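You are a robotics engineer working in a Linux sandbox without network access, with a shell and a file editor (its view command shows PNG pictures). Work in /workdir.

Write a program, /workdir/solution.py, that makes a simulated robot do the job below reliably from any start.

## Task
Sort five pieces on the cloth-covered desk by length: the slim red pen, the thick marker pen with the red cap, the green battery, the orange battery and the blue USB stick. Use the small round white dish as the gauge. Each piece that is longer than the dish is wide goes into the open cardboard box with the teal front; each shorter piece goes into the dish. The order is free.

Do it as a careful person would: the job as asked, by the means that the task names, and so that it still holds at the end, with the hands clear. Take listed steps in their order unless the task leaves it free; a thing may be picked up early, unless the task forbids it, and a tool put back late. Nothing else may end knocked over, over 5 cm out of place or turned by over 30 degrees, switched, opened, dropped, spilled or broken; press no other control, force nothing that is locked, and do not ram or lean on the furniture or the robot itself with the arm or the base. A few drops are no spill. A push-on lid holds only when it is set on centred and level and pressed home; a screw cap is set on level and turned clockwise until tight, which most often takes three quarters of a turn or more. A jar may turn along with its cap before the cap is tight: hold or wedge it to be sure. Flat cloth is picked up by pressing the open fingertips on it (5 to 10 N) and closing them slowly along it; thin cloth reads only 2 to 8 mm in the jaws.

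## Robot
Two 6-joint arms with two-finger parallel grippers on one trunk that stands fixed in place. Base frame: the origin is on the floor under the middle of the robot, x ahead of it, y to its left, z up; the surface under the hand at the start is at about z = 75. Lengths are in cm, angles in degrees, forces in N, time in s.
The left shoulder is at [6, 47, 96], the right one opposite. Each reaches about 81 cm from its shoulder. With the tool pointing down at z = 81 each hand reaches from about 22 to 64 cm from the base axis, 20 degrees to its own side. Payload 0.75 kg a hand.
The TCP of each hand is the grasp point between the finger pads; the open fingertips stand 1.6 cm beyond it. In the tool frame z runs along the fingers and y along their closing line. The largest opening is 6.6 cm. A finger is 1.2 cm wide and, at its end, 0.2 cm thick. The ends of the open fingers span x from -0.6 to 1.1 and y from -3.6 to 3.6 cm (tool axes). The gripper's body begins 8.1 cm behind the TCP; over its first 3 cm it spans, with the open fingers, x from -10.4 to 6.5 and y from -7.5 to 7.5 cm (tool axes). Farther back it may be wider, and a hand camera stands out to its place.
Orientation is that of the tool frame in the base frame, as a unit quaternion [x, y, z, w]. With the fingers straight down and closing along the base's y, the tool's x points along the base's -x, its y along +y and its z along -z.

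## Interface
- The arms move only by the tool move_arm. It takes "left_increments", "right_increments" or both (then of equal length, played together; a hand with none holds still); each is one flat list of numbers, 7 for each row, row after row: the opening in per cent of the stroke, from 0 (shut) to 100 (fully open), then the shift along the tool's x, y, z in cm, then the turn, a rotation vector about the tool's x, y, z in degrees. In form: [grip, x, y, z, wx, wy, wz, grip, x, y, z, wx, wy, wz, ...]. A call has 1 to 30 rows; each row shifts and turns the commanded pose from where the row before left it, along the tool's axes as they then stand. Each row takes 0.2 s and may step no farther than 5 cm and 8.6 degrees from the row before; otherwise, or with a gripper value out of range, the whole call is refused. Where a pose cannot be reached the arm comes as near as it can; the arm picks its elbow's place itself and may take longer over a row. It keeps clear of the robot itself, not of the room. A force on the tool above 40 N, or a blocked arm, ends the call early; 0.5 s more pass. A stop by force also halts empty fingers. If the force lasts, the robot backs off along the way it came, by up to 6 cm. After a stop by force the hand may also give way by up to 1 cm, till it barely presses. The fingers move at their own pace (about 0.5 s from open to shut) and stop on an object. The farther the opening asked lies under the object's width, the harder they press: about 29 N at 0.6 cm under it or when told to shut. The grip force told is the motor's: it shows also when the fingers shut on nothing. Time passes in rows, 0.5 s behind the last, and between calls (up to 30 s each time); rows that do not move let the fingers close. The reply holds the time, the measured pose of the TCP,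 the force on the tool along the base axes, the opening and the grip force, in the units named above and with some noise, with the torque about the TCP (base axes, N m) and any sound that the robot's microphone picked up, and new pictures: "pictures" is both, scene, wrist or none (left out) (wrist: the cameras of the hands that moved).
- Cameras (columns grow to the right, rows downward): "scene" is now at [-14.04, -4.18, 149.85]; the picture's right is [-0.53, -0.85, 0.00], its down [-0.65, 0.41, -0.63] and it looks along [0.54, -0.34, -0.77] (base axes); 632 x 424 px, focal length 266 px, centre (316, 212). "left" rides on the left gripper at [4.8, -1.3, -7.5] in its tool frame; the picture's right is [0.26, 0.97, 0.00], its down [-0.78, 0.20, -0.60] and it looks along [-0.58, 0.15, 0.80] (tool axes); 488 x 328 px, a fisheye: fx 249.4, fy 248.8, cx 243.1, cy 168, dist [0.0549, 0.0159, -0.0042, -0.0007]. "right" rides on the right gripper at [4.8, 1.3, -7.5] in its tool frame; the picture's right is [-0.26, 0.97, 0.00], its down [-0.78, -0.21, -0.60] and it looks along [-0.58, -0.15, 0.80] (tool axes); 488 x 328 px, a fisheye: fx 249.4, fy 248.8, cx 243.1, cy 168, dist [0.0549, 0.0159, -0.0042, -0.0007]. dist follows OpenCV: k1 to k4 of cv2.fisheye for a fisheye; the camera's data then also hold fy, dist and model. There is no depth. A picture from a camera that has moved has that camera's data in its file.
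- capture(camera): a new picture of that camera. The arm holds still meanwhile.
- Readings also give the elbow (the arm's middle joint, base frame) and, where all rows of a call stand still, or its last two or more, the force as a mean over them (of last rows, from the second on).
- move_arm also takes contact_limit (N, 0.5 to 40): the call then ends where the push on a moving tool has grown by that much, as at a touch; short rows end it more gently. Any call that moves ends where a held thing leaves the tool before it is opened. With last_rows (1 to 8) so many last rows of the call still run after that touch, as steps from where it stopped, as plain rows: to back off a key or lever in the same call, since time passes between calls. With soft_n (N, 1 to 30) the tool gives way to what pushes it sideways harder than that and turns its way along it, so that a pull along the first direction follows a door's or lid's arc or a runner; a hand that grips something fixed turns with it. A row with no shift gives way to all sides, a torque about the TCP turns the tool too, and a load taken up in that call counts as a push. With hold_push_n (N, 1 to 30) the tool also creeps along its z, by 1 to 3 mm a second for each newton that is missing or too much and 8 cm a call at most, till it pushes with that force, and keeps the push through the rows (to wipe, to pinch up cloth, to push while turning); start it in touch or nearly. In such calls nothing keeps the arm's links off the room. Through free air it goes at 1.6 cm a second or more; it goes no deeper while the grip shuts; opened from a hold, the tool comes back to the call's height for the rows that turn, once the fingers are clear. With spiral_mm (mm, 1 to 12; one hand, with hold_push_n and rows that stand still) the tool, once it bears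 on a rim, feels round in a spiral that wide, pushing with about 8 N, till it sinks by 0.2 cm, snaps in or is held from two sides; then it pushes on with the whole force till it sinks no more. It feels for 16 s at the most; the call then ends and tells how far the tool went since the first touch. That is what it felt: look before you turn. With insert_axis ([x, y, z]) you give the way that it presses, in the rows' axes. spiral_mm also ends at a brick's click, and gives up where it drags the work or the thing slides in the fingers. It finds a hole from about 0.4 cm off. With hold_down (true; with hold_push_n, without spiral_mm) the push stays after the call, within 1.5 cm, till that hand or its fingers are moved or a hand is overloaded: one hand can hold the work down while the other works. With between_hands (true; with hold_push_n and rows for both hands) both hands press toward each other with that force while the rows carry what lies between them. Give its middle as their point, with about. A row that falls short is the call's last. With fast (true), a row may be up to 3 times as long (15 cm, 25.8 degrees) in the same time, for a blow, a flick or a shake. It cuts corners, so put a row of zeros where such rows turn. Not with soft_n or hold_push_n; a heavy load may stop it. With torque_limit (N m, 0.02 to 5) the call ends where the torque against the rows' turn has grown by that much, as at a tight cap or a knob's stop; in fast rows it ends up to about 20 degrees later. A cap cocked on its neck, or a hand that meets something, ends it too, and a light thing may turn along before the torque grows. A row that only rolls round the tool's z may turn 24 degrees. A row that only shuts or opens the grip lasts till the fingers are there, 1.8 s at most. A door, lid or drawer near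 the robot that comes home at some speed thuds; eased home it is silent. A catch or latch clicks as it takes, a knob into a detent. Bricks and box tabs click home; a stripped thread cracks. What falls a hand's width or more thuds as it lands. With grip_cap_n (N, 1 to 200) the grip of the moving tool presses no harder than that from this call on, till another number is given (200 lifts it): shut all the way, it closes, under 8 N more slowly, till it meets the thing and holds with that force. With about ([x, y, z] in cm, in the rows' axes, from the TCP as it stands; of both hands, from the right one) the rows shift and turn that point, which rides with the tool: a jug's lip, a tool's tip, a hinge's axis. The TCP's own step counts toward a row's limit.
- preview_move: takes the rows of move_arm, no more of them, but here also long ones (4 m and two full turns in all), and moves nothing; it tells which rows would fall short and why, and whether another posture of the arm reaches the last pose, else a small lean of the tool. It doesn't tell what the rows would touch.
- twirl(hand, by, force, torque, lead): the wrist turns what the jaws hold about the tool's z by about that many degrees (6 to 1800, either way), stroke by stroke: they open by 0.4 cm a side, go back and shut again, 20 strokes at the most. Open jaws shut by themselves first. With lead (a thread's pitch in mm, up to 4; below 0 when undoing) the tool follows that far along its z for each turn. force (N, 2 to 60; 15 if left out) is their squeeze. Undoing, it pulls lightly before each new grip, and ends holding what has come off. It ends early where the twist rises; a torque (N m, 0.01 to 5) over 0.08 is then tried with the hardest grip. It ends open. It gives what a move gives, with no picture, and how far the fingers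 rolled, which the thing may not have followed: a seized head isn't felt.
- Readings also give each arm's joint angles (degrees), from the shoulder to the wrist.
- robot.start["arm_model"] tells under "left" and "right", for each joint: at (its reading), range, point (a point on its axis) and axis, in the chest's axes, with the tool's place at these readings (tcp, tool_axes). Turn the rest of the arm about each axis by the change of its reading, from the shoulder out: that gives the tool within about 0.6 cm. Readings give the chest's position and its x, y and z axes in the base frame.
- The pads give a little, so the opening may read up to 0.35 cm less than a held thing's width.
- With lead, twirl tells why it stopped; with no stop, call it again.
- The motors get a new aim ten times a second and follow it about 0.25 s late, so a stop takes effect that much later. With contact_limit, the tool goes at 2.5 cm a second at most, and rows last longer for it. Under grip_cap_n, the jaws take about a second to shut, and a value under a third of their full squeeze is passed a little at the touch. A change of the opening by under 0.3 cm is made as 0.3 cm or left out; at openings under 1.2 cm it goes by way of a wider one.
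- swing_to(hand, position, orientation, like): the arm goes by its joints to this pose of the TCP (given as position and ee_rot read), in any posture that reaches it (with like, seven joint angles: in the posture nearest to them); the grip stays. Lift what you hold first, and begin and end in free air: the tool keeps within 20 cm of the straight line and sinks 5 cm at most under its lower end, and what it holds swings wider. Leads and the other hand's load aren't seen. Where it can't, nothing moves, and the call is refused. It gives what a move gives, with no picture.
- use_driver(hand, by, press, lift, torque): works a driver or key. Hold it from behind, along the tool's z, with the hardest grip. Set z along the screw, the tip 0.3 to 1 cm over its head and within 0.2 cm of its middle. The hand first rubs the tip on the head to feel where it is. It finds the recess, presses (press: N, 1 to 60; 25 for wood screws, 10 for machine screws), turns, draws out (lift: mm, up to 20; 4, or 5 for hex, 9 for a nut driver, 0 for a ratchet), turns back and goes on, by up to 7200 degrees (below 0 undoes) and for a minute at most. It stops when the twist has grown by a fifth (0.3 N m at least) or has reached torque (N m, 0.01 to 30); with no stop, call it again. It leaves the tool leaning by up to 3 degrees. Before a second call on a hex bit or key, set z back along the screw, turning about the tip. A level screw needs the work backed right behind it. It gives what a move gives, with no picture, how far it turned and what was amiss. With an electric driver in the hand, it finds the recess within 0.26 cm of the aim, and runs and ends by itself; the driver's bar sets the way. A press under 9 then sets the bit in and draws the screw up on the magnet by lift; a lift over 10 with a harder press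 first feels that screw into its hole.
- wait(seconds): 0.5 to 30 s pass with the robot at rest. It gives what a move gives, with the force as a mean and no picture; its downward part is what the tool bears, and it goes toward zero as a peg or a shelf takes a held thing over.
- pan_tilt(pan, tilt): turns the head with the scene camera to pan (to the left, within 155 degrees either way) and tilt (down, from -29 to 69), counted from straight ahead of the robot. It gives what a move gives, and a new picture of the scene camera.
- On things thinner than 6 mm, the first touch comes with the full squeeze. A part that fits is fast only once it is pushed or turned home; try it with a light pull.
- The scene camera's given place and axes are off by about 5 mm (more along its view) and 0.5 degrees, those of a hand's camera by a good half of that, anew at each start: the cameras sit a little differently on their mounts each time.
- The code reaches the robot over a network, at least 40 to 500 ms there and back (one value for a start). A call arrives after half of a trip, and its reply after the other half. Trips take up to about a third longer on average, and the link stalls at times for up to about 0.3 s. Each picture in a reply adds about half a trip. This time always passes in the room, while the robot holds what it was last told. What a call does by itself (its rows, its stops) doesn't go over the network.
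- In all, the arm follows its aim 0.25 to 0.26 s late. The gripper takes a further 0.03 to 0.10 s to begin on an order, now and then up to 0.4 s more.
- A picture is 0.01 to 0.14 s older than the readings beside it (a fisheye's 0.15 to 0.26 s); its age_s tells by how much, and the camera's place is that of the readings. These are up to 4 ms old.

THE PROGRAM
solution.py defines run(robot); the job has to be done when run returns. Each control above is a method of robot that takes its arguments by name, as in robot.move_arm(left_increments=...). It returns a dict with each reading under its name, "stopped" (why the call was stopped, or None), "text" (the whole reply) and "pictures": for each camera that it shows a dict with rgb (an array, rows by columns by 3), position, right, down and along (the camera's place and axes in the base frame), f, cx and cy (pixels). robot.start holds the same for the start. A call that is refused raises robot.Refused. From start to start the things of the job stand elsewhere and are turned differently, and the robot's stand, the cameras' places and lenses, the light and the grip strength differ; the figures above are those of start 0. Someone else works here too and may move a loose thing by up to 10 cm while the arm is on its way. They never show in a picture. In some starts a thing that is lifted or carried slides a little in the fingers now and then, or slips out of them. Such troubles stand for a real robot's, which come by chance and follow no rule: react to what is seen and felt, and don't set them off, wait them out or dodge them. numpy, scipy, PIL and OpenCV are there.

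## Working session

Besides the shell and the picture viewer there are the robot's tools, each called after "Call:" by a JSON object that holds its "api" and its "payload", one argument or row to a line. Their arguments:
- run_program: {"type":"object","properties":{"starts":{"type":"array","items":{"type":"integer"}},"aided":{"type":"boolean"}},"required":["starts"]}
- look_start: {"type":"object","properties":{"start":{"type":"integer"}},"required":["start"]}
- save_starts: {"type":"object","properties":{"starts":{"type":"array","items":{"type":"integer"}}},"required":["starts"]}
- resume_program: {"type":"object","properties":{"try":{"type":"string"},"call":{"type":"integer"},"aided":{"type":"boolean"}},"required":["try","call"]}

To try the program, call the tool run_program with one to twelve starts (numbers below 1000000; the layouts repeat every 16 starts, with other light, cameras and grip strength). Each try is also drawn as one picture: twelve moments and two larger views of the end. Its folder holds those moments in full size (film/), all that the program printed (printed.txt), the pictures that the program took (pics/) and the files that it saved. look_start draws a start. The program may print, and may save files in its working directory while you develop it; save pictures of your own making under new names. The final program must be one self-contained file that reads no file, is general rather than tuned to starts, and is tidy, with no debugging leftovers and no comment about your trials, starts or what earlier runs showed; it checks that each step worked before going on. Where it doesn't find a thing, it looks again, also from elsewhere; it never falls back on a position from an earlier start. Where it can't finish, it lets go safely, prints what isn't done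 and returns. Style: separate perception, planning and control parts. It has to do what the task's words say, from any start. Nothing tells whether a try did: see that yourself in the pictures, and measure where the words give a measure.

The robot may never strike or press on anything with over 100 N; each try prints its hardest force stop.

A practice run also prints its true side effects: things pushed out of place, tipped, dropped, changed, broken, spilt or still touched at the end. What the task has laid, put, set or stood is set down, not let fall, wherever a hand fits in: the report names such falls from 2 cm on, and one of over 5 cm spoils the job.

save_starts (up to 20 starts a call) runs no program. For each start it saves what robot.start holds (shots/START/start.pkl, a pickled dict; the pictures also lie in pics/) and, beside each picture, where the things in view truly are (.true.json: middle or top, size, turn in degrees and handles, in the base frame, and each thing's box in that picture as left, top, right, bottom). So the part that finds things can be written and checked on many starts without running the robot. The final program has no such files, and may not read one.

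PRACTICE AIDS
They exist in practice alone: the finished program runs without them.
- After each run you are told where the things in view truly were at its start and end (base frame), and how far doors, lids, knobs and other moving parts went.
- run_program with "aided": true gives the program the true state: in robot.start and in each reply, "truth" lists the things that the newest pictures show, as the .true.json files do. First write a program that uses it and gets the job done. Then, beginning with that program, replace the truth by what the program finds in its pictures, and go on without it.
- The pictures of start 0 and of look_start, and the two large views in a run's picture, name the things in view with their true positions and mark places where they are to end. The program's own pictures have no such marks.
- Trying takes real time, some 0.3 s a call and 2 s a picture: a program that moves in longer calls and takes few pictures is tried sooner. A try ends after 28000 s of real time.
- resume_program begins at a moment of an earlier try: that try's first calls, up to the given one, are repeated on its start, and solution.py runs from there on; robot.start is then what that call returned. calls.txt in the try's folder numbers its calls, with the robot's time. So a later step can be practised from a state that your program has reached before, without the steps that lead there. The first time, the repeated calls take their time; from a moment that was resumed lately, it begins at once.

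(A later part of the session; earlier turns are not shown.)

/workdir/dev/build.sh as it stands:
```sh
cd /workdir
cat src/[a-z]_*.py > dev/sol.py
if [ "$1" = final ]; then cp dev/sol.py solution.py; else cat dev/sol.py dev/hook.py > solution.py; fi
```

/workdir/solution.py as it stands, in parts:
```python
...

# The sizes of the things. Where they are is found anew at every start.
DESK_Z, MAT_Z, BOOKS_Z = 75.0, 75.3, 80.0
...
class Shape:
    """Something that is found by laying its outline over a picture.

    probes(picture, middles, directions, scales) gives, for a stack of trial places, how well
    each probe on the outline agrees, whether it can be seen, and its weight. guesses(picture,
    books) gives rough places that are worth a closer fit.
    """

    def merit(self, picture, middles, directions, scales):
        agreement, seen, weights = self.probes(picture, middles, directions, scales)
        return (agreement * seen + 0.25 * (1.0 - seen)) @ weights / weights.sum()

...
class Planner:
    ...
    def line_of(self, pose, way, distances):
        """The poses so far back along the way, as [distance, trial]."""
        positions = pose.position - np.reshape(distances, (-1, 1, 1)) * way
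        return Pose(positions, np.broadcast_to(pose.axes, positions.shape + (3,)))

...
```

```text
truly, at the start (base frame, cm): pen middle [34.0, 12.2, 75.8], turned 74.0 degrees; software box middle [45.7, -11.1, 86.8], turned -90.0 degrees; marker pen middle [31.4, -4.4, 75.9], turned 95.0 degrees; rechargeable battery middle [50.0, 19.0, 76.0], turned -90.0 degrees; trinket dish middle [60.0, 10.0, 76.2], turned -90.0 degrees; rechargeable battery middle [47.4, 8.2, 76.0], turned -60.0 degrees; usb stick middle [42.0, 17.5, 75.8], turned 0.0 degrees; software box lid middle [51.5, -11.2, 94.2], turned to 170.0 degrees (shut 0.0, open 170.0); handbook cover middle [46.1, -12.0, 79.9], turned to -0.0 degrees (shut 0.0, open 175.0); handbook middle [46.0, -12.0, 78.7], turned -91.0 degrees; mouse mat middle [41.3, 13.2, 75.1], turned -90.0 degrees; course book middle [46.0, -12.1, 76.2], turned -91.0 degrees; keypad enter key middle [44.5, 34.7, 75.9], slid to -0.0 (shut 0.0, open 0.2); keypad dot key middle [43.4, 36.5, 75.9], slid to -0.0 (shut 0.0, open 0.2); keypad plus key middle [47.3, 34.8, 76.2], slid to -0.0 (shut 0.0, open 0.2); keypad three key middle [45.3, 36.6, 76.0], slid to -0.0 (shut 0.0, open 0.2)
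truly, at the end (base frame, cm): pen middle [45.2, -11.2, 83.0], turned -93.0 degrees; software box middle [45.7, -11.1, 86.8], turned -90.0 degrees; marker pen middle [46.2, -11.1, 84.2], turned -80.0 degrees; rechargeable battery middle [60.1, 11.4, 76.5], turned -22.0 degrees; trinket dish middle [60.0, 10.0, 76.2], turned -90.0 degrees; rechargeable battery middle [59.3, 8.2, 77.4], turned -48.0 degrees; second ctrl key middle [42.7, 50.0, 75.9], slid to -0.0 (shut 0.0, open 0.2); second shift key middle [44.6, 50.6, 76.0], slid to -0.0 (shut 0.0, open 0.2); keypad zero key middle [43.3, 39.3, 75.9], slid to -0.0 (shut 0.0, open 0.2); enter key middle [46.5, 50.2, 76.2], slid to -0.0 (shut 0.0, open 0.2); manual middle [31.7, -65.0, 75.8], turned -90.0 degrees; headphone plug middle [57.0, -44.5, 79.3], turned -90.0 degrees
truly, parts that move: software box lid turns from 0 (shut) to 170 (open) degrees: 170 at the start, 170 to 170 on the way, 170 at the end; handbook cover turns from 0 (shut) to 175 (open) degrees: -0 at the start, -0 to -0 on the way, -0 at the end; keypad enter key slides from 0 (shut) to 2 (open) mm: -0 at the start, -0 to -0 on the way, -0 at the end; keypad dot key slides from 0 (shut) to 2 (open) mm: -0 at the start, -0 to -0 on the way, -0 at the end; keypad plus key slides from 0 (shut) to 2 (open) mm: -0 at the start, -0 to -0 on the way, -0 at the end; keypad three key slides from 0 (shut) to 2 (open) mm: -0 at the start, -0 to -0 on the way, -0 at the end; left key slides from 0 (shut) to 2 (open) mm: -0 at the start, -0 to -0 on the way, -0 at the end; second ctrl key slides from 0 (shut) to 2 (open) mm: -0 at the start, -0 to -0 on the way, -0 at the end
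The blue USB stick is in the dish: it is 5.3 cm long, the dish 11.3 cm wide.
The green battery is in the dish: it is 5.0 cm long, the dish 11.3 cm wide.
The orange battery is in the dish: it is 4.8 cm long, the dish 11.3 cm wide.
The slim red pen is in the box: it is 14.1 cm long, the dish 11.3 cm wide.
The thick marker pen is in the box: it is 13.5 cm long, the dish 11.3 cm wide.

start 166: the program ran to its end; ended at 361 s after 216 calls; force stops 0; side effects: none; picture: runs/014_start166/film.png
truly, at the start (base frame, cm): pen middle [34.5, -7.9, 75.8], turned -8.0 degrees; software box middle [45.7, -26.1, 86.8], turned -90.0 degrees; marker pen middle [29.1, -20.5, 75.9], turned 94.0 degrees; rechargeable battery middle [50.0, 4.0, 76.0], turned -90.0 degrees; trinket dish middle [60.0, -5.0, 76.2], turned -90.0 degrees; rechargeable battery middle [50.7, -3.5, 76.0], turned 43.0 degrees; usb stick middle [42.0, 2.5, 75.8], turned 0.0 degrees; software box lid middle [51.5, -26.2, 94.2], turned to 170.0 degrees (shut 0.0, open 170.0); handbook cover middle [46.1, -27.0, 79.9], turned to -0.0 degrees (shut 0.0, open 175.0); mouse mat middle [41.3, -1.8, 75.1], turned -90.0 degrees; handbook middle [46.0, -27.0, 78.7], turned -91.0 degrees; keypad enter key middle [44.5, 19.7, 75.9], slid to -0.0 (shut 0.0, open 0.2); keypad dot key middle [43.4, 21.5, 75.9], slid to -0.0 (shut 0.0, open 0.2); keypad three key middle [45.3, 21.6, 76.0], slid to -0.0 (shut 0.0, open 0.2); keypad plus key middle [47.3, 19.8, 76.2], slid to -0.0 (shut 0.0, open 0.2); keypad zero key middle [43.3, 24.3, 75.9], slid to -0.0 (shut 0.0, open 0.2)
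truly, at the end (base frame, cm): pen middle [46.2, -26.1, 83.0], turned -91.0 degrees; software box middle [45.7, -26.1, 86.8], turned -90.0 degrees; marker pen middle [44.1, -26.1, 83.1], turned 89.0 degrees; rechargeable battery middle [60.3, -6.8, 76.5], turned -166.0 degrees; trinket dish middle [60.0, -5.0, 76.2], turned -90.0 degrees; rechargeable battery middle [59.5, -3.4, 76.5], turned 16.0 degrees; usb stick middle [60.1, -5.0, 76.3], turned -74.0 degrees; software box lid middle [51.5, -26.1, 94.2], turned to 170.0 degrees (shut 0.0, open 170.0); space bar middle [42.0, 47.9, 75.9], slid to -0.0 (shut 0.0, open 0.2); b key middle [43.9, 48.0, 76.0], slid to -0.0 (shut 0.0, open 0.2); v key middle [43.8, 49.9, 76.0], slid to -0.0 (shut 0.0, open 0.2); n key middle [44.0, 46.2, 76.0], slid to -0.0 (shut 0.0, open 0.2); c key middle [43.7, 51.8, 76.0], slid to -0.0 (shut 0.0, open 0.2); alt key middle [41.6, 55.2, 75.9], slid to -0.0 (shut 0.0, open 0.2); m key middle [44.1, 44.3, 76.0], slid to -0.0 (shut 0.0, open 0.2); second alt key middle [42.4, 40.7, 75.9], slid to -0.0 (shut 0.0, open 0.2)
truly, parts that move: software box lid turns from 0 (shut) to 170 (open) degrees: 170 at the start, 170 to 170 on the way, 170 at the end; handbook cover turns from 0 (shut) to 175 (open) degrees: -0 at the start, -0 to -0 on the way, -0 at the end; keypad enter key slides from 0 (shut) to 2 (open) mm: -0 at the start, -0 to -0 on the way, -0 at the end; keypad dot key slides from 0 (shut) to 2 (open) mm: -0 at the start, -0 to -0 on the way, -0 at the end; keypad three key slides from 0 (shut) to 2 (open) mm: -0 at the start, -0 to -0 on the way, -0 at the end; keypad plus key slides from 0 (shut) to 2 (open) mm: -0 at the start, -0 to -0 on the way, -0 at the end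; keypad zero key slides from 0 (shut) to 2 (open) mm: -0 at the start, -0 to -0 on the way, -0 at the end; space bar slides from 0 (shut) to 2 (open) mm: -0 at the start, -0 to -0 on the way, -0 at the end
The blue USB stick is in the dish: it is 4.9 cm long, the dish 11.0 cm wide.
The green battery is in the dish: it is 4.9 cm long, the dish 11.0 cm wide.
The orange battery is in the dish: it is 4.9 cm long, the dish 11.0 cm wide.
The slim red pen is in the box: it is 14.5 cm long, the dish 11.0 cm wide.
The thick marker pen is in the box: it is 13.3 cm long, the dish 11.0 cm wide.

start 167: the program ran to its end; ended at 279 s after 211 calls; force stops 0; side effects: none; picture: runs/014_start167/film.png
truly, at the start (base frame, cm): pen middle [32.7, 0.8, 75.8], turned 13.0 degrees; software box middle [40.7, -16.1, 86.8], turned -90.0 degrees; marker pen middle [25.5, -12.0, 75.9], turned -90.0 degrees; rechargeable battery middle [45.0, 14.0, 76.0], turned -90.0 degrees; trinket dish middle [55.0, 5.0, 76.2], turned -90.0 degrees; rechargeable battery middle [45.3, 1.6, 76.0], turned 169.0 degrees; usb stick middle [37.0, 12.5, 75.8], turned 0.0 degrees; software box lid middle [46.5, -16.2, 94.2], turned to 170.0 degrees (shut 0.0, open 170.0); handbook cover middle [41.1, -17.0, 79.9], turned to -0.0 degrees (shut 0.0, open 175.0); mouse mat middle [36.3, 8.2, 75.1], turned -90.0 degrees; handbook middle [41.0, -17.0, 78.7], turned -91.0 degrees; course book middle [41.0, -17.1, 76.2], turned -91.0 degrees; keypad enter key middle [39.5, 29.7, 75.9], slid to -0.0 (shut 0.0, open 0.2); keypad dot key middle [38.4, 31.5, 75.9], slid to -0.0 (shut 0.0, open 0.2); keypad plus key middle [42.3, 29.8, 76.2], slid to -0.0 (shut 0.0, open 0.2); keypad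 three key middle [40.3, 31.6, 76.0], slid to -0.0 (shut 0.0, open 0.2)
truly, at the end (base frame, cm): pen middle [40.0, -16.1, 82.5], turned 77.0 degrees; software box middle [40.7, -16.1, 86.8], turned -90.0 degrees; rechargeable battery middle [53.9, 3.9, 76.5], turned -46.0 degrees; trinket dish middle [55.0, 5.0, 76.2], turned -90.0 degrees; rechargeable battery middle [56.3, 6.4, 76.5], turned 138.0 degrees; usb stick middle [55.5, 4.6, 76.3], turned 44.0 degrees; software box lid middle [46.5, -16.2, 94.2], turned to 170.0 degrees (shut 0.0, open 170.0); menu key middle [37.5, 48.1, 75.9], slid to -0.0 (shut 0.0, open 0.2); second ctrl key middle [37.7, 45.0, 75.9], slid to -0.0 (shut 0.0, open 0.2); second shift key middle [39.6, 45.6, 76.0], slid to -0.0 (shut 0.0, open 0.2); headphone plug middle [52.0, -49.5, 79.3], turned -90.0 degrees; enter key middle [41.5, 45.2, 76.2], slid to -0.0 (shut 0.0, open 0.2); space bar middle [37.0, 58.0, 75.9], slid to -0.0 (shut 0.0, open 0.2); computer keyboard middle [41.9, 49.4, 75.8], turned -87.0 degrees; keypad zero key middle [38.3, 34.3, 75.9], slid to -0.0 (shut 0.0, open 0.2); mic fader middle [51.7, -62.8, 80.2], slid to 0.0 (shut 0.0, open 6.0)
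truly, parts that move: software box lid turns from 0 (shut) to 170 (open) degrees: 170 at the start, 170 to 170 on the way, 170 at the end; handbook cover turns from 0 (shut) to 175 (open) degrees: -0 at the start, -0 to -0 on the way, -0 at the end; keypad enter key slides from 0 (shut) to 2 (open) mm: -0 at the start, -0 to -0 on the way, -0 at the end; keypad dot key slides from 0 (shut) to 2 (open) mm: -0 at the start, -0 to -0 on the way, -0 at the end; keypad plus key slides from 0 (shut) to 2 (open) mm: -0 at the start, -0 to -0 on the way, -0 at the end; keypad three key slides from 0 (shut) to 2 (open) mm: -0 at the start, -0 to -0 on the way, -0 at the end; menu key slides from 0 (shut) to 2 (open) mm: -0 at the start, -0 to -0 on the way, -0 at the end; second ctrl key slides from 0 (shut) to 2 (open) mm: -0 at the start, -0 to -0 on the way, -0 at the end
The blue USB stick is in the dish: it is 5.3 cm long, the dish 10.9 cm wide.
The green battery is in the dish: it is 5.0 cm long, the dish 10.9 cm wide.
The orange battery is in the dish: it is 4.5 cm long, the dish 10.9 cm wide.
The slim red pen is in the box: it is 14.7 cm long, the dish 10.9 cm wide.
The thick marker pen is in the box: it is 13.5 cm long, the dish 10.9 cm wide.

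start 168: the program ran to its end; ended at 388 s after 252 calls; force stops 0; side effects: none; picture: runs/014_start168/film.png
truly, at the start (base frame, cm): pen middle [32.2, -8.3, 75.8], turned 136.0 degrees; software box middle [40.7, -26.1, 86.8], turned -90.0 degrees; marker pen middle [25.5, -22.0, 75.9], turned -90.0 degrees; rechargeable battery middle [45.0, 4.0, 76.0], turned -90.0 degrees; trinket dish middle [56.4, -5.1, 76.2], turned -6.0 degrees; rechargeable battery middle [43.7, -8.1, 76.0], turned -14.0 degrees; usb stick middle [37.0, 2.5, 75.8], turned 0.0 degrees; software box lid middle [46.5, -26.2, 94.2], turned to 170.0 degrees (shut 0.0, open 170.0); handbook cover middle [41.1, -27.0, 79.9], turned to -0.0 degrees (shut 0.0, open 175.0); handbook middle [41.0, -27.0, 78.7], turned -91.0 degrees; course book cover middle [41.0, -27.1, 77.5], turned to -0.0 degrees (shut 0.0, open 175.0); course book middle [41.0, -27.1, 76.2], turned -91.0 degrees; mouse mat middle [36.3, -1.8, 75.1], turned -90.0 degrees; keypad enter key middle [39.5, 19.7, 75.9], slid to -0.0 (shut 0.0, open 0.2); keypad dot key middle [38.4, 21.5, 75.9], slid to -0.0 (shut 0.0, open 0.2); keypad plus key middle [42.3, 19.8, 76.2], slid to -0.0 (shut 0.0, open 0.2)
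truly, at the end (base frame, cm): pen middle [40.0, -26.0, 82.3], turned 104.0 degrees; software box middle [40.7, -26.1, 86.8], turned -90.0 degrees; marker pen middle [42.4, -26.1, 83.6], turned -90.0 degrees; rechargeable battery middle [56.7, -7.0, 76.5], turned -169.0 degrees; trinket dish middle [56.4, -5.1, 76.2], turned -6.0 degrees; rechargeable battery middle [55.7, -3.5, 76.5], turned 23.0 degrees; usb stick middle [57.0, -4.9, 76.3], turned -71.0 degrees; software box lid middle [46.5, -26.1, 94.2], turned to 170.0 degrees (shut 0.0, open 170.0); space bar middle [37.0, 47.9, 75.9], slid to -0.0 (shut 0.0, open 0.2); b key middle [38.9, 48.0, 76.0], slid to -0.0 (shut 0.0, open 0.2); n key middle [39.0, 46.2, 76.0], slid to -0.0 (shut 0.0, open 0.2); v key middle [38.8, 49.9, 76.0], slid to -0.0 (shut 0.0, open 0.2); m key middle [39.1, 44.3, 76.0], slid to -0.0 (shut 0.0, open 0.2); c key middle [38.7, 51.8, 76.0], slid to -0.0 (shut 0.0, open 0.2); h key middle [40.8, 47.2, 76.2], slid to -0.0 (shut 0.0, open 0.2); g key middle [40.7, 49.1, 76.2], slid to -0.0 (shut 0.0, open 0.2)
truly, parts that move: software box lid turns from 0 (shut) to 170 (open) degrees: 170 at the start, 170 to 170 on the way, 170 at the end; handbook cover turns from 0 (shut) to 175 (open) degrees: -0 at the start, -0 to -0 on the way, -0 at the end; course book cover turns from 0 (shut) to 175 (open) degrees: -0 at the start, -0 to -0 on the way, -0 at the end; keypad enter key slides from 0 (shut) to 2 (open) mm: -0 at the start, -0 to -0 on the way, -0 at the end; keypad dot key slides from 0 (shut) to 2 (open) mm: -0 at the start, -0 to -0 on the way, -0 at the end; keypad plus key slides from 0 (shut) to 2 (open) mm: -0 at the start, -0 to -0 on the way, -0 at the end; space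 bar slides from 0 (shut) to 2 (open) mm: -0 at the start, -0 to -0 on the way, -0 at the end; b key slides from 0 (shut) to 2 (open) mm: -0 at the start, -0 to -0 on the way, -0 at the end
green battery: the right arm was stopped: stopped in row 3 (right hand): the held thing left the tool; the commanded pose is now the measured one.
The blue USB stick is in the dish: it is 5.4 cm long, the dish 11.0 cm wide.
The green battery is in the dish: it is 4.8 cm long, the dish 11.0 cm wide.
The orange battery is in the dish: it is 4.7 cm long, the dish 11.0 cm wide.
The slim red pen is in the box: it is 13.6 cm long, the dish 11.0 cm wide.
The thick marker pen is in the box: it is 13.2 cm long, the dish 11.0 cm wide.

start 169: the program ran to its end; ended at 327 s after 235 calls; force stops 0; side effects: none; picture: runs/014_start169/film.png
truly, at the start (base frame, cm): pen middle [41.6, 9.6, 75.8], turned -157.0 degrees; software box middle [50.7, -11.1, 86.8], turned -90.0 degrees; marker pen middle [36.4, -4.5, 75.9], turned -107.0 degrees; rechargeable battery middle [55.0, 19.0, 76.0], turned -90.0 degrees; trinket dish middle [65.0, 10.0, 76.2], turned -90.0 degrees; rechargeable battery middle [52.0, 7.8, 76.0], turned 70.0 degrees; usb stick middle [47.0, 17.5, 75.8], turned 0.0 degrees; software box lid middle [56.5, -11.2, 94.2], turned to 170.0 degrees (shut 0.0, open 170.0); handbook cover middle [51.1, -12.0, 79.9], turned to -0.0 degrees (shut 0.0, open 175.0); handbook middle [51.0, -12.0, 78.7], turned -91.0 degrees; mouse mat middle [46.3, 13.2, 75.1], turned -90.0 degrees; course book middle [51.0, -12.1, 76.2], turned -91.0 degrees
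truly, at the end (base frame, cm): pen middle [51.8, -11.2, 82.6], turned -78.0 degrees; software box middle [50.7, -11.1, 86.8], turned -90.0 degrees; marker pen middle [50.3, -11.2, 82.7], turned 79.0 degrees; rechargeable battery middle [63.1, 9.4, 76.5], turned 106.0 degrees; trinket dish middle [65.0, 10.0, 76.2], turned -90.0 degrees; rechargeable battery middle [66.0, 11.8, 76.7], turned 145.0 degrees; usb stick middle [65.6, 9.7, 76.3], turned 43.0 degrees; left key middle [47.9, 46.7, 75.9], slid to -0.0 (shut 0.0, open 0.2); second ctrl key middle [47.7, 50.0, 75.9], slid to -0.0 (shut 0.0, open 0.2); down key middle [48.0, 44.8, 75.9], slid to -0.0 (shut 0.0, open 0.2)
truly, parts that move: software box lid turns from 0 (shut) to 170 (open) degrees: 170 at the start, 170 to 170 on the way, 170 at the end; handbook cover turns from 0 (shut) to 175 (open) degrees: -0 at the start, -0 to -0 on the way, -0 at the end; left key slides from 0 (shut) to 2 (open) mm: -0 at the start, -0 to -0 on the way, -0 at the end; second ctrl key slides from 0 (shut) to 2 (open) mm: -0 at the start, -0 to -0 on the way, -0 at the end; down key slides from 0 (shut) to 2 (open) mm: -0 at the start, -0 to -0 on the way, -0 at the end; right key slides from 0 (shut) to 2 (open) mm: -0 at the start, -0 to -0 on the way, -0 at the end; menu key slides from 0 (shut) to 2 (open) mm: -0 at the start, -0 to -0 on the way, -0 at the end; second alt key slides from 0 (shut) to 2 (open) mm: -0 at the start, -0 to -0 on the way, -0 at the end
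green battery: it lies elsewhere than was thought.
The blue USB stick is in the dish: it is 5.1 cm long, the dish 10.8 cm wide.
The green battery is in the dish: it is 4.8 cm long, the dish 10.8 cm wide.
The orange battery is in the dish: it is 4.6 cm long, the dish 10.8 cm wide.
The slim red pen is in the box: it is 13.7 cm long, the dish 10.8 cm wide.
The thick marker pen is in the box: it is 13.3 cm long, the dish 10.8 cm wide.

start 170: the program ran to its end; ended at 294 s after 220 calls; force stops 0; side effects: none; picture: runs/014_start170/film.png
truly, at the start (base frame, cm): pen middle [29.2, 4.5, 75.8], turned 75.0 degrees; software box middle [40.7, -16.1, 86.8], turned -90.0 degrees; marker pen middle [26.4, -11.5, 75.9], turned 93.0 degrees; rechargeable battery middle [45.0, 14.0, 76.0], turned -90.0 degrees; trinket dish middle [56.8, 4.2, 76.2], turned -96.0 degrees; rechargeable battery middle [39.7, 1.0, 76.0], turned -69.0 degrees; usb stick middle [37.0, 12.5, 75.8], turned 0.0 degrees; software box lid middle [46.5, -16.2, 94.2], turned to 170.0 degrees (shut 0.0, open 170.0); handbook cover middle [41.1, -17.0, 79.9], turned to -0.0 degrees (shut 0.0, open 175.0); handbook middle [41.0, -17.0, 78.7], turned -91.0 degrees; mouse mat middle [36.3, 8.2, 75.1], turned -90.0 degrees; course book middle [41.0, -17.1, 76.2], turned -91.0 degrees; keypad enter key middle [39.5, 29.7, 75.9], slid to -0.0 (shut 0.0, open 0.2); keypad dot key middle [38.4, 31.5, 75.9], slid to -0.0 (shut 0.0, open 0.2); keypad plus key middle [42.3, 29.8, 76.2], slid to -0.0 (shut 0.0, open 0.2); keypad three key middle [40.3, 31.6, 76.0], slid to -0.0 (shut 0.0, open 0.2)
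truly, at the end (base frame, cm): pen middle [41.4, -16.2, 82.5], turned -76.0 degrees; software box middle [40.7, -16.1, 86.8], turned -90.0 degrees; marker pen middle [40.1, -16.2, 82.9], turned 79.0 degrees; rechargeable battery middle [55.5, 3.0, 76.5], turned -43.0 degrees; trinket dish middle [56.8, 4.2, 76.2], turned -96.0 degrees; rechargeable battery middle [58.2, 5.3, 76.5], turned -49.0 degrees; usb stick middle [56.9, 4.0, 76.3], turned 46.0 degrees; software box lid middle [46.5, -16.2, 94.2], turned to 170.0 degrees (shut 0.0, open 170.0); menu key middle [37.6, 48.1, 75.9], slid to -0.0 (shut 0.0, open 0.2); second ctrl key middle [37.7, 45.0, 75.9], slid to -0.0 (shut 0.0, open 0.2); second alt key middle [37.4, 50.7, 75.9], slid to -0.0 (shut 0.0, open 0.2); headphone plug middle [52.0, -49.5, 79.3], turned -90.0 degrees; second shift key middle [39.6, 45.6, 76.0], slid to -0.0 (shut 0.0, open 0.2); enter key middle [41.5, 45.2, 76.2], slid to -0.0 (shut 0.0, open 0.2); space bar middle [37.0, 57.9, 75.9], slid to -0.0 (shut 0.0, open 0.2); backspace key middle [45.2, 45.2, 76.5], slid to -0.0 (shut 0.0, open 0.2)
truly, parts that move: software box lid turns from 0 (shut) to 170 (open) degrees: 170 at the start, 170 to 170 on the way, 170 at the end; handbook cover turns from 0 (shut) to 175 (open) degrees: -0 at the start, -0 to -0 on the way, -0 at the end; keypad enter key slides from 0 (shut) to 2 (open) mm: -0 at the start, -0 to -0 on the way, -0 at the end; keypad dot key slides from 0 (shut) to 2 (open) mm: -0 at the start, -0 to -0 on the way, -0 at the end; keypad plus key slides from 0 (shut) to 2 (open) mm: -0 at the start, -0 to -0 on the way, -0 at the end; keypad three key slides from 0 (shut) to 2 (open) mm: -0 at the start, -0 to -0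 on the way, -0 at the end; menu key slides from 0 (shut) to 2 (open) mm: -0 at the start, -0 to -0 on the way, -0 at the end; second ctrl key slides from 0 (shut) to 2 (open) mm: -0 at the start, -0 to -0 on the way, -0 at the end
The blue USB stick is in the dish: it is 5.4 cm long, the dish 10.6 cm wide.
The green battery is in the dish: it is 4.9 cm long, the dish 10.6 cm wide.
The orange battery is in the dish: it is 4.7 cm long, the dish 10.6 cm wide.
The slim red pen is in the box: it is 13.9 cm long, the dish 10.6 cm wide.
The thick marker pen is in the box: it is 13.5 cm long, the dish 10.6 cm wide.

start 171: the program ran to its end; ended at 272 s after 217 calls; force stops 0; side effects: none; picture: runs/014_start171/film.png
truly, at the start (base frame, cm): pen middle [30.5, 8.5, 75.8], turned -79.0 degrees; software box middle [40.7, -16.1, 86.8], turned -90.0 degrees; marker pen middle [24.3, -10.3, 75.9], turned -86.0 degrees; rechargeable battery middle [45.0, 14.0, 76.0], turned -90.0 degrees; trinket dish middle [55.0, 5.0, 76.2], turned -90.0 degrees; rechargeable battery middle [43.5, 7.2, 76.0], turned 166.0 degrees; usb stick middle [37.0, 12.5, 75.8], turned 0.0 degrees; software box lid middle [46.5, -16.2, 94.2], turned to 170.0 degrees (shut 0.0, open 170.0); handbook cover middle [41.1, -17.0, 79.9], turned to -0.0 degrees (shut 0.0, open 175.0); handbook middle [41.0, -17.0, 78.7], turned -91.0 degrees; mouse mat middle [36.3, 8.2, 75.1], turned -90.0 degrees; course book middle [41.0, -17.1, 76.2], turned -91.0 degrees; keypad enter key middle [39.5, 29.7, 75.9], slid to -0.0 (shut 0.0, open 0.2); keypad dot key middle [38.4, 31.5, 75.9], slid to -0.0 (shut 0.0, open 0.2); keypad plus key middle [42.3, 29.8, 76.2], slid to -0.0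 (shut 0.0, open 0.2); keypad three key middle [40.3, 31.6, 76.0], slid to -0.0 (shut 0.0, open 0.2)
truly, at the end (base frame, cm): pen middle [41.5, -16.1, 82.4], turned 105.0 degrees; software box middle [40.7, -16.1, 86.8], turned -90.0 degrees; marker pen middle [40.1, -16.1, 82.9], turned -99.0 degrees; rechargeable battery middle [56.5, 6.0, 76.5], turned -56.0 degrees; trinket dish middle [55.0, 5.0, 76.2], turned -90.0 degrees; rechargeable battery middle [53.3, 4.5, 76.5], turned 108.0 degrees; usb stick middle [55.1, 4.6, 76.3], turned 19.0 degrees; software box lid middle [46.5, -16.2, 94.2], turned to 170.0 degrees (shut 0.0, open 170.0); second ctrl key middle [37.7, 45.0, 75.9], slid to -0.0 (shut 0.0, open 0.2); second shift key middle [39.6, 45.6, 76.0], slid to -0.0 (shut 0.0, open 0.2); headphone plug middle [52.0, -49.5, 79.3], turned -90.0 degrees; enter key middle [41.5, 45.2, 76.2], slid to -0.0 (shut 0.0, open 0.2); space bar middle [37.0, 58.0, 75.9], slid to -0.0 (shut 0.0, open 0.2); computer keyboard middle [41.9, 49.4, 75.8], turned -87.0 degrees; keypad zero key middle [38.3, 34.3, 75.9], slid to -0.0 (shut 0.0, open 0.2); keypad five key middle [42.1, 33.6, 76.2], slid to -0.0 (shut 0.0, open 0.2)
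truly, parts that move: software box lid turns from 0 (shut) to 170 (open) degrees: 170 at the start, 170 to 170 on the way, 170 at the end; handbook cover turns from 0 (shut) to 175 (open) degrees: -0 at the start, -0 to -0 on the way, -0 at the end; keypad enter key slides from 0 (shut) to 2 (open) mm: -0 at the start, -0 to -0 on the way, -0 at the end; keypad dot key slides from 0 (shut) to 2 (open) mm: -0 at the start, -0 to -0 on the way, -0 at the end; keypad plus key slides from 0 (shut) to 2 (open) mm: -0 at the start, -0 to -0 on the way, -0 at the end; keypad three key slides from 0 (shut) to 2 (open) mm: -0 at the start, -0 to -0 on the way, -0 at the end; menu key slides from 0 (shut) to 2 (open) mm: -0 at the start, -0 to -0 on the way, -0 at the end; second ctrl key slides from 0 (shut) to 2 (open) mm: -0 at the start, -0 to -0 on the way, -0 at the end
The blue USB stick is in the dish: it is 5.4 cm long, the dish 10.5 cm wide.
The green battery is in the dish: it is 4.9 cm long, the dish 10.5 cm wide.
The orange battery is in the dish: it is 4.6 cm long, the dish 10.5 cm wide.
The slim red pen is in the box: it is 13.7 cm long, the dish 10.5 cm wide.
The thick marker pen is in the box: it is 13.2 cm long, the dish 10.5 cm wide.

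start 172: the program ran to its end; ended at 331 s after 221 calls; force stops 0; side effects: none; picture: runs/014_start172/film.png
truly, at the start (base frame, cm): pen middle [30.5, 0.2, 75.8], turned 14.0 degrees; software box middle [40.7, -21.1, 86.8], turned -90.0 degrees; marker pen middle [26.2, -18.1, 75.9], turned 71.0 degrees; rechargeable battery middle [45.0, 9.0, 76.0], turned -90.0 degrees; trinket dish middle [55.0, 0.0, 76.2], turned -90.0 degrees; rechargeable battery middle [42.2, -2.1, 76.0], turned -163.0 degrees; usb stick middle [37.0, 7.5, 75.8], turned 0.0 degrees; software box lid middle [46.5, -21.2, 94.2], turned to 170.0 degrees (shut 0.0, open 170.0); handbook cover middle [41.1, -22.0, 79.9], turned to -0.0 degrees (shut 0.0, open 175.0); handbook middle [41.0, -22.0, 78.7], turned -91.0 degrees; mouse mat middle [36.3, 3.2, 75.1], turned -90.0 degrees; course book middle [41.0, -22.1, 76.2], turned -91.0 degrees; keypad enter key middle [39.5, 24.7, 75.9], slid to -0.0 (shut 0.0, open 0.2); keypad dot key middle [38.4, 26.5, 75.9], slid to -0.0 (shut 0.0, open 0.2); keypad plus key middle [42.3, 24.8, 76.2], slid to -0.0 (shut 0.0, open 0.2); keypad three key middle [40.3, 26.6, 76.0], slid to -0.0 (shut 0.0, open 0.2)
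truly, at the end (base frame, cm): pen middle [41.3, -21.2, 83.0], turned -95.0 degrees; software box middle [40.7, -21.1, 86.8], turned -90.0 degrees; rechargeable battery middle [53.7, -1.2, 76.5], turned -41.0 degrees; trinket dish middle [55.0, 0.0, 76.2], turned -90.0 degrees; rechargeable battery middle [56.2, 1.4, 76.5], turned 139.0 degrees; usb stick middle [55.0, 0.2, 76.3], turned 49.0 degrees; software box lid middle [46.5, -21.2, 94.2], turned to 170.0 degrees (shut 0.0, open 170.0); menu key middle [37.6, 43.1, 75.9], slid to -0.0 (shut 0.0, open 0.2); space bar middle [37.0, 52.9, 75.9], slid to -0.0 (shut 0.0, open 0.2); second ctrl key middle [37.7, 40.0, 75.9], slid to -0.0 (shut 0.0, open 0.2); second shift key middle [39.6, 40.6, 76.0], slid to -0.0 (shut 0.0, open 0.2); headphone plug middle [52.0, -54.5, 79.3], turned -90.0 degrees; enter key middle [41.5, 40.2, 76.2], slid to -0.0 (shut 0.0, open 0.2); computer keyboard middle [41.9, 44.3, 75.8], turned -87.0 degrees; alt key middle [36.6, 60.2, 75.9], slid to -0.0 (shut 0.0, open 0.2); backspace key middle [45.2, 40.2, 76.5], slid to -0.0 (shut 0.0, open 0.2)
truly, parts that move: software box lid turns from 0 (shut) to 170 (open) degrees: 170 at the start, 170 to 170 on the way, 170 at the end; handbook cover turns from 0 (shut) to 175 (open) degrees: -0 at the start, -0 to -0 on the way, -0 at the end; keypad enter key slides from 0 (shut) to 2 (open) mm: -0 at the start, -0 to -0 on the way, -0 at the end; keypad dot key slides from 0 (shut) to 2 (open) mm: -0 at the start, -0 to -0 on the way, -0 at the end; keypad plus key slides from 0 (shut) to 2 (open) mm: -0 at the start, -0 to -0 on the way, -0 at the end; keypad three key slides from 0 (shut) to 2 (open) mm: -0 at the start, -0 to -0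 on the way, -0 at the end; second alt key slides from 0 (shut) to 2 (open) mm: -0 at the start, -0 to -0 on the way, -0 at the end; menu key slides from 0 (shut) to 2 (open) mm: -0 at the start, -0 to -0 on the way, -0 at the end
The blue USB stick is in the dish: it is 5.1 cm long, the dish 11.0 cm wide.
The green battery is in the dish: it is 4.7 cm long, the dish 11.0 cm wide.
The orange battery is in the dish: it is 4.7 cm long, the dish 11.0 cm wide.
The slim red pen is in the box: it is 14.2 cm long, the dish 11.0 cm wide.
The thick marker pen is in the box: it is 13.3 cm long, the dish 11.0 cm wide.

start 173: the program ran to its end; ended at 286 s after 219 calls; force stops 0; side effects: none; picture: runs/014_start173/film.png
truly, at the start (base frame, cm): pen middle [42.4, 12.3, 75.8], turned 88.0 degrees; software box middle [50.7, -11.1, 86.8], turned -90.0 degrees; marker pen middle [36.7, -5.2, 75.9], turned -96.0 degrees; rechargeable battery middle [55.0, 19.0, 76.0], turned -90.0 degrees; trinket dish middle [65.0, 10.0, 76.2], turned -90.0 degrees; rechargeable battery middle [48.8, 5.2, 76.0], turned -41.0 degrees; usb stick middle [47.0, 17.5, 75.8], turned 0.0 degrees; software box lid middle [56.5, -11.2, 94.2], turned to 170.0 degrees (shut 0.0, open 170.0); handbook cover middle [51.1, -12.0, 79.9], turned to -0.0 degrees (shut 0.0, open 175.0); mouse mat middle [46.3, 13.2, 75.1], turned -90.0 degrees; handbook middle [51.0, -12.0, 78.7], turned -91.0 degrees; course book middle [51.0, -12.1, 76.2], turned -91.0 degrees; keypad enter key middle [49.5, 34.7, 75.9], slid to -0.0 (shut 0.0, open 0.2); keypad dot key middle [48.4, 36.5, 75.9], slid to -0.0 (shut 0.0, open 0.2); keypad three key middle [50.3, 36.6, 76.0], slid to -0.0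 (shut 0.0, open 0.2)
truly, at the end (base frame, cm): pen middle [51.8, -11.2, 82.8], turned -79.0 degrees; software box middle [50.7, -11.1, 86.8], turned -90.0 degrees; marker pen middle [50.2, -11.2, 83.0], turned 79.0 degrees; rechargeable battery middle [63.6, 8.8, 76.5], turned -48.0 degrees; trinket dish middle [65.0, 10.0, 76.2], turned -90.0 degrees; rechargeable battery middle [65.6, 11.7, 76.5], turned -22.0 degrees; usb stick middle [65.4, 9.6, 76.3], turned 51.0 degrees; manual middle [36.7, -65.0, 75.8], turned -90.0 degrees
truly, parts that move: software box lid turns from 0 (shut) to 170 (open) degrees: 170 at the start, 170 to 170 on the way, 170 at the end; handbook cover turns from 0 (shut) to 175 (open) degrees: -0 at the start, -0 to -0 on the way, -0 at the end; keypad enter key slides from 0 (shut) to 2 (open) mm: -0 at the start, -0 to -0 on the way, -0 at the end; keypad dot key slides from 0 (shut) to 2 (open) mm: -0 at the start, -0 to -0 on the way, -0 at the end; keypad three key slides from 0 (shut) to 2 (open) mm: -0 at the start, -0 to -0 on the way, -0 at the end; left key slides from 0 (shut) to 2 (open) mm: -0 at the start, -0 to -0 on the way, -0 at the end; second ctrl key slides from 0 (shut) to 2 (open) mm: -0 at the start, -0 to -0 on the way, -0 at the end; down key slides from 0 (shut) to 2 (open) mm: -0 at the start, -0 to -0 on the way, -0 at the end
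The blue USB stick is in the dish: it is 5.4 cm long, the dish 11.3 cm wide.
The green battery is in the dish: it is 4.8 cm long, the dish 11.3 cm wide.
The orange battery is in the dish: it is 4.7 cm long, the dish 11.3 cm wide.
The slim red pen is in the box: it is 13.5 cm long, the dish 11.3 cm wide.
The thick marker pen is in the box: it is 13.3 cm long, the dish 11.3 cm wide.
```

```bash
cd /workdir; for s in 162 165 167 172; do ls runs/014_start$s/pics | grep png | tail -6 | tr '\n' ' '; echo; done; ls runs/014_start165 runs/014_start165/film; ls runs/014_start165/pics | grep png | tr '\n' ' '
```

```text
255_right.png 273_right.png 276_scene.png 277_right.png 289_right.png 292_scene.png 
216_left.png 235_left.png 239_scene.png 240_left.png 254_right.png 256_scene.png 
206_right.png 224_right.png 226_scene.png 227_right.png 240_right.png 242_scene.png 
217_right.png 234_right.png 238_scene.png 239_right.png 251_right.png 254_scene.png 
runs/014_start165:
calls.txt
film
film.png
pics
printed.txt
solution.py

runs/014_start165/film:
00_0s.png
01_18s.png
02_55s.png
03_71s.png
04_93s.png
05_128s.png
06_153s.png
07_202s.png
08_241s.png
09_286s.png
10_362s.png
11_376s.png
000_left.png 000_right.png 000_scene.png 006_scene.png 007_scene.png 010_left.png 013_left.png 018_left.png 039_left.png 042_scene.png 043_left.png 055_left.png 056_scene.png 059_left.png 062_left.png 067_left.png 087_left.png 090_scene.png 091_left.png 103_left.png 104_scene.png 106_left.png 110_left.png 114_left.png 132_left.png 134_scene.png 135_left.png 146_left.png 147_scene.png 149_left.png 150_scene.png 153_left.png 157_left.png 161_left.png 177_left.png 181_scene.png 182_left.png 198_right.png 199_scene.png 202_left.png 204_scene.png 208_left.png 212_left.png 216_left.png 235_left.png 239_scene.png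 240_left.png 254_right.png 256_scene.png 
```

View /workdir/runs/014_start165/film.png

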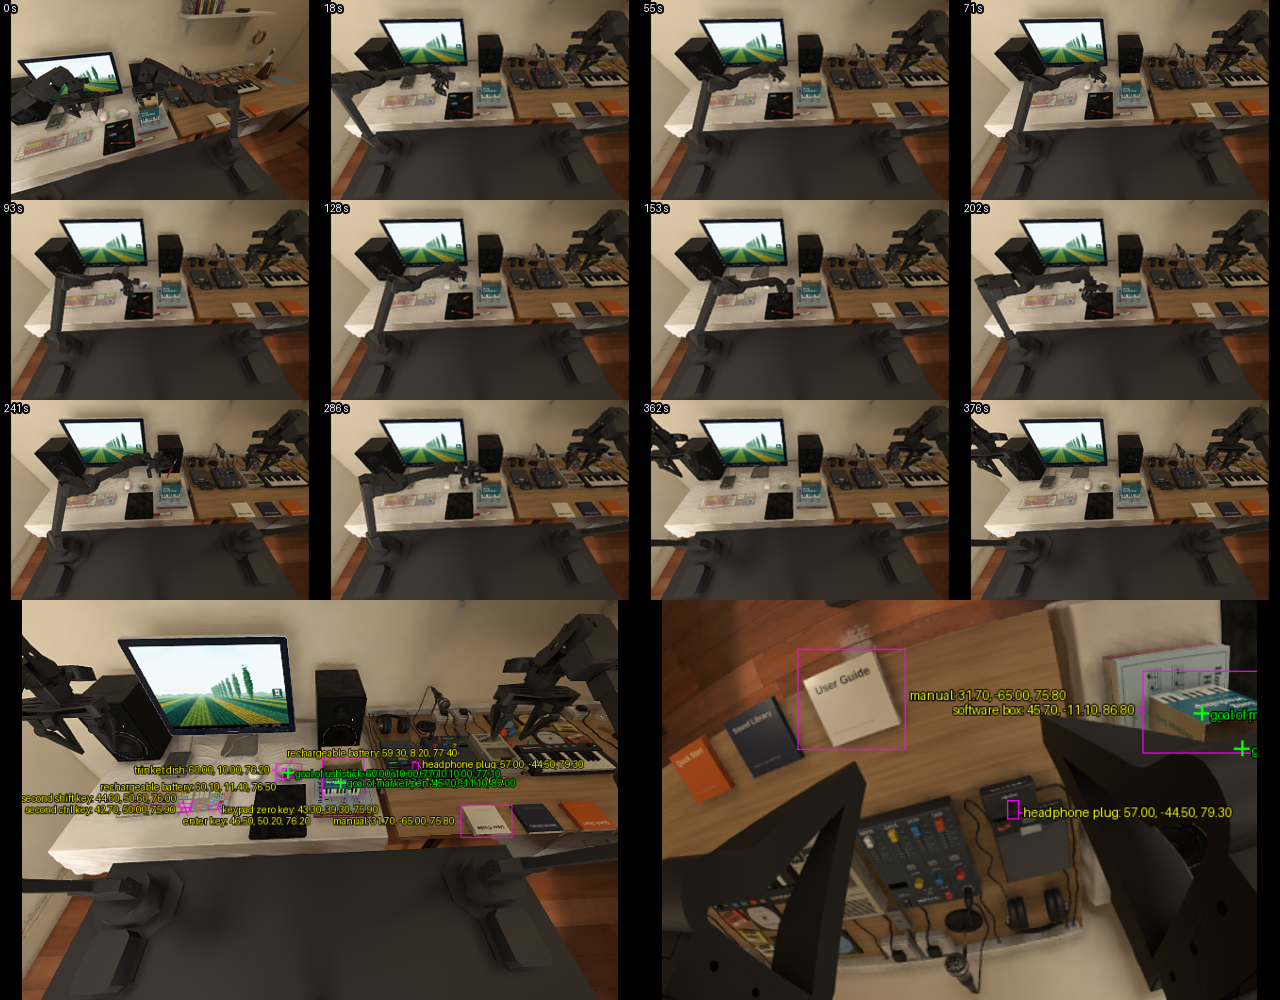

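```bash
cd /workdir; cat > dev/m.py <<'EOF'
import sys,cv2,numpy as np
ims=[]
for a in sys.argv[1:]:
    r,s,n=a.split(':')
    import glob
    f=glob.glob('runs/%s_start%s/pics/%s_*.png'%(r,s,n))[0]
    im=cv2.imread(f); im=cv2.resize(im,(488,328))
    im=(255*(im/255.)**.7).astype(np.uint8); cv2.putText(im,a,(4,16),0,.6,(0,255,255),2); ims.append(im)
while len(ims)%3: ims.append(ims[0]*0)
cv2.imwrite('v/m.png',np.vstack([np.hstack(ims[i:i+3]) for i in range(0,len(ims),3)]))
EOF
python dev/m.py 014:165:055 014:165:103 014:165:146 014:162:289 014:167:240 014:172:251
```

```text
(no output)
```

View /workdir/v/m.png

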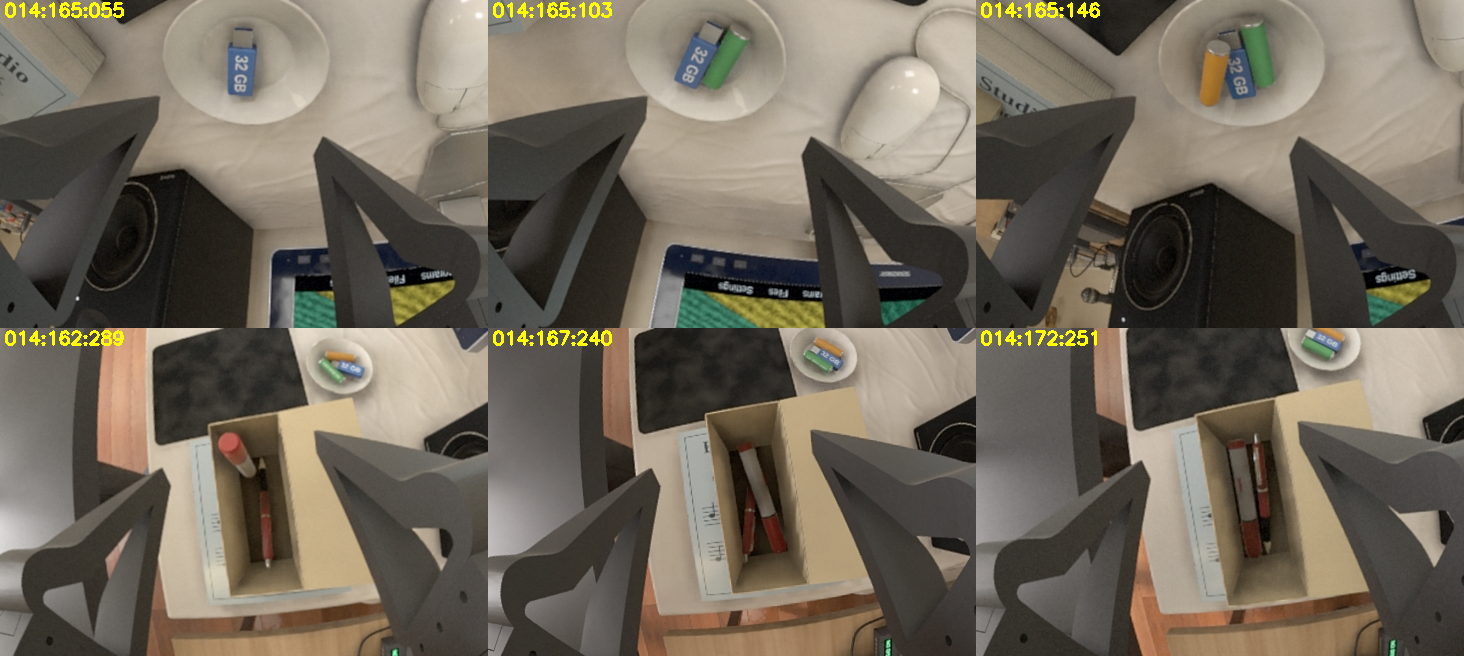

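```bash
cd /workdir; sed -i 's/for a stack of trial places, how well/for a stack of candidate places, how well/; s/as \[distance, trial\]/as [distance, candidate]/; s/\btrials\b/candidates/g; s/# The sizes of the things. Where they are is found anew at every start./# The sizes of the things. Their places are found in the pictures./' src/*.py; sh dev/build.sh final; grep -n -i -E "trial|debug|pickle|open\(|truth|todo|\.json|import " solution.py; grep -n "#" solution.py | grep -v "=====" ; awk 'length>120' solution.py; python -m pyflakes solution.py 2>&1 | head; python -c "import solution; print(solution.run)"; wc -l solution.py
```

```text
8:import copy
9:import itertools
10:from contextlib import contextmanager
11:from dataclasses import dataclass, replace
12:from typing import NamedTuple
14:import cv2
15:import numpy as np
16:from scipy.optimize import least_squares
17:from scipy.spatial.transform import Rotation
22:# The sizes of the things. Their places are found in the pictures.
30:# The robot's build.
36:# Sections of one finger in the tool frame: z, its span in x, and its inner and outer face,
37:# counted from half the opening.
44:# Geometry. Most functions also take stacks of their arguments.
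176:# Perception: pictures
323:# Perception: what the things look like, and how they are found
623:# Perception: the scene
780:# Planning: the arm, and what is in its way
838:# Balls along the forearm: distance from the wrist, and radius.
937:# Planning: grasps, releases, views and paths
1253:# Control
1430:# The job
1460:    # ---- The course of the job ----
1546:    # ---- Finding ----
1613:    # ---- Getting about ----
1635:    # ---- Picking ----
1690:    # ---- Placing ----
python3.13: No module named pyflakes
<function run at 0x7f7a82a9f2e0>
1769 solution.py
```

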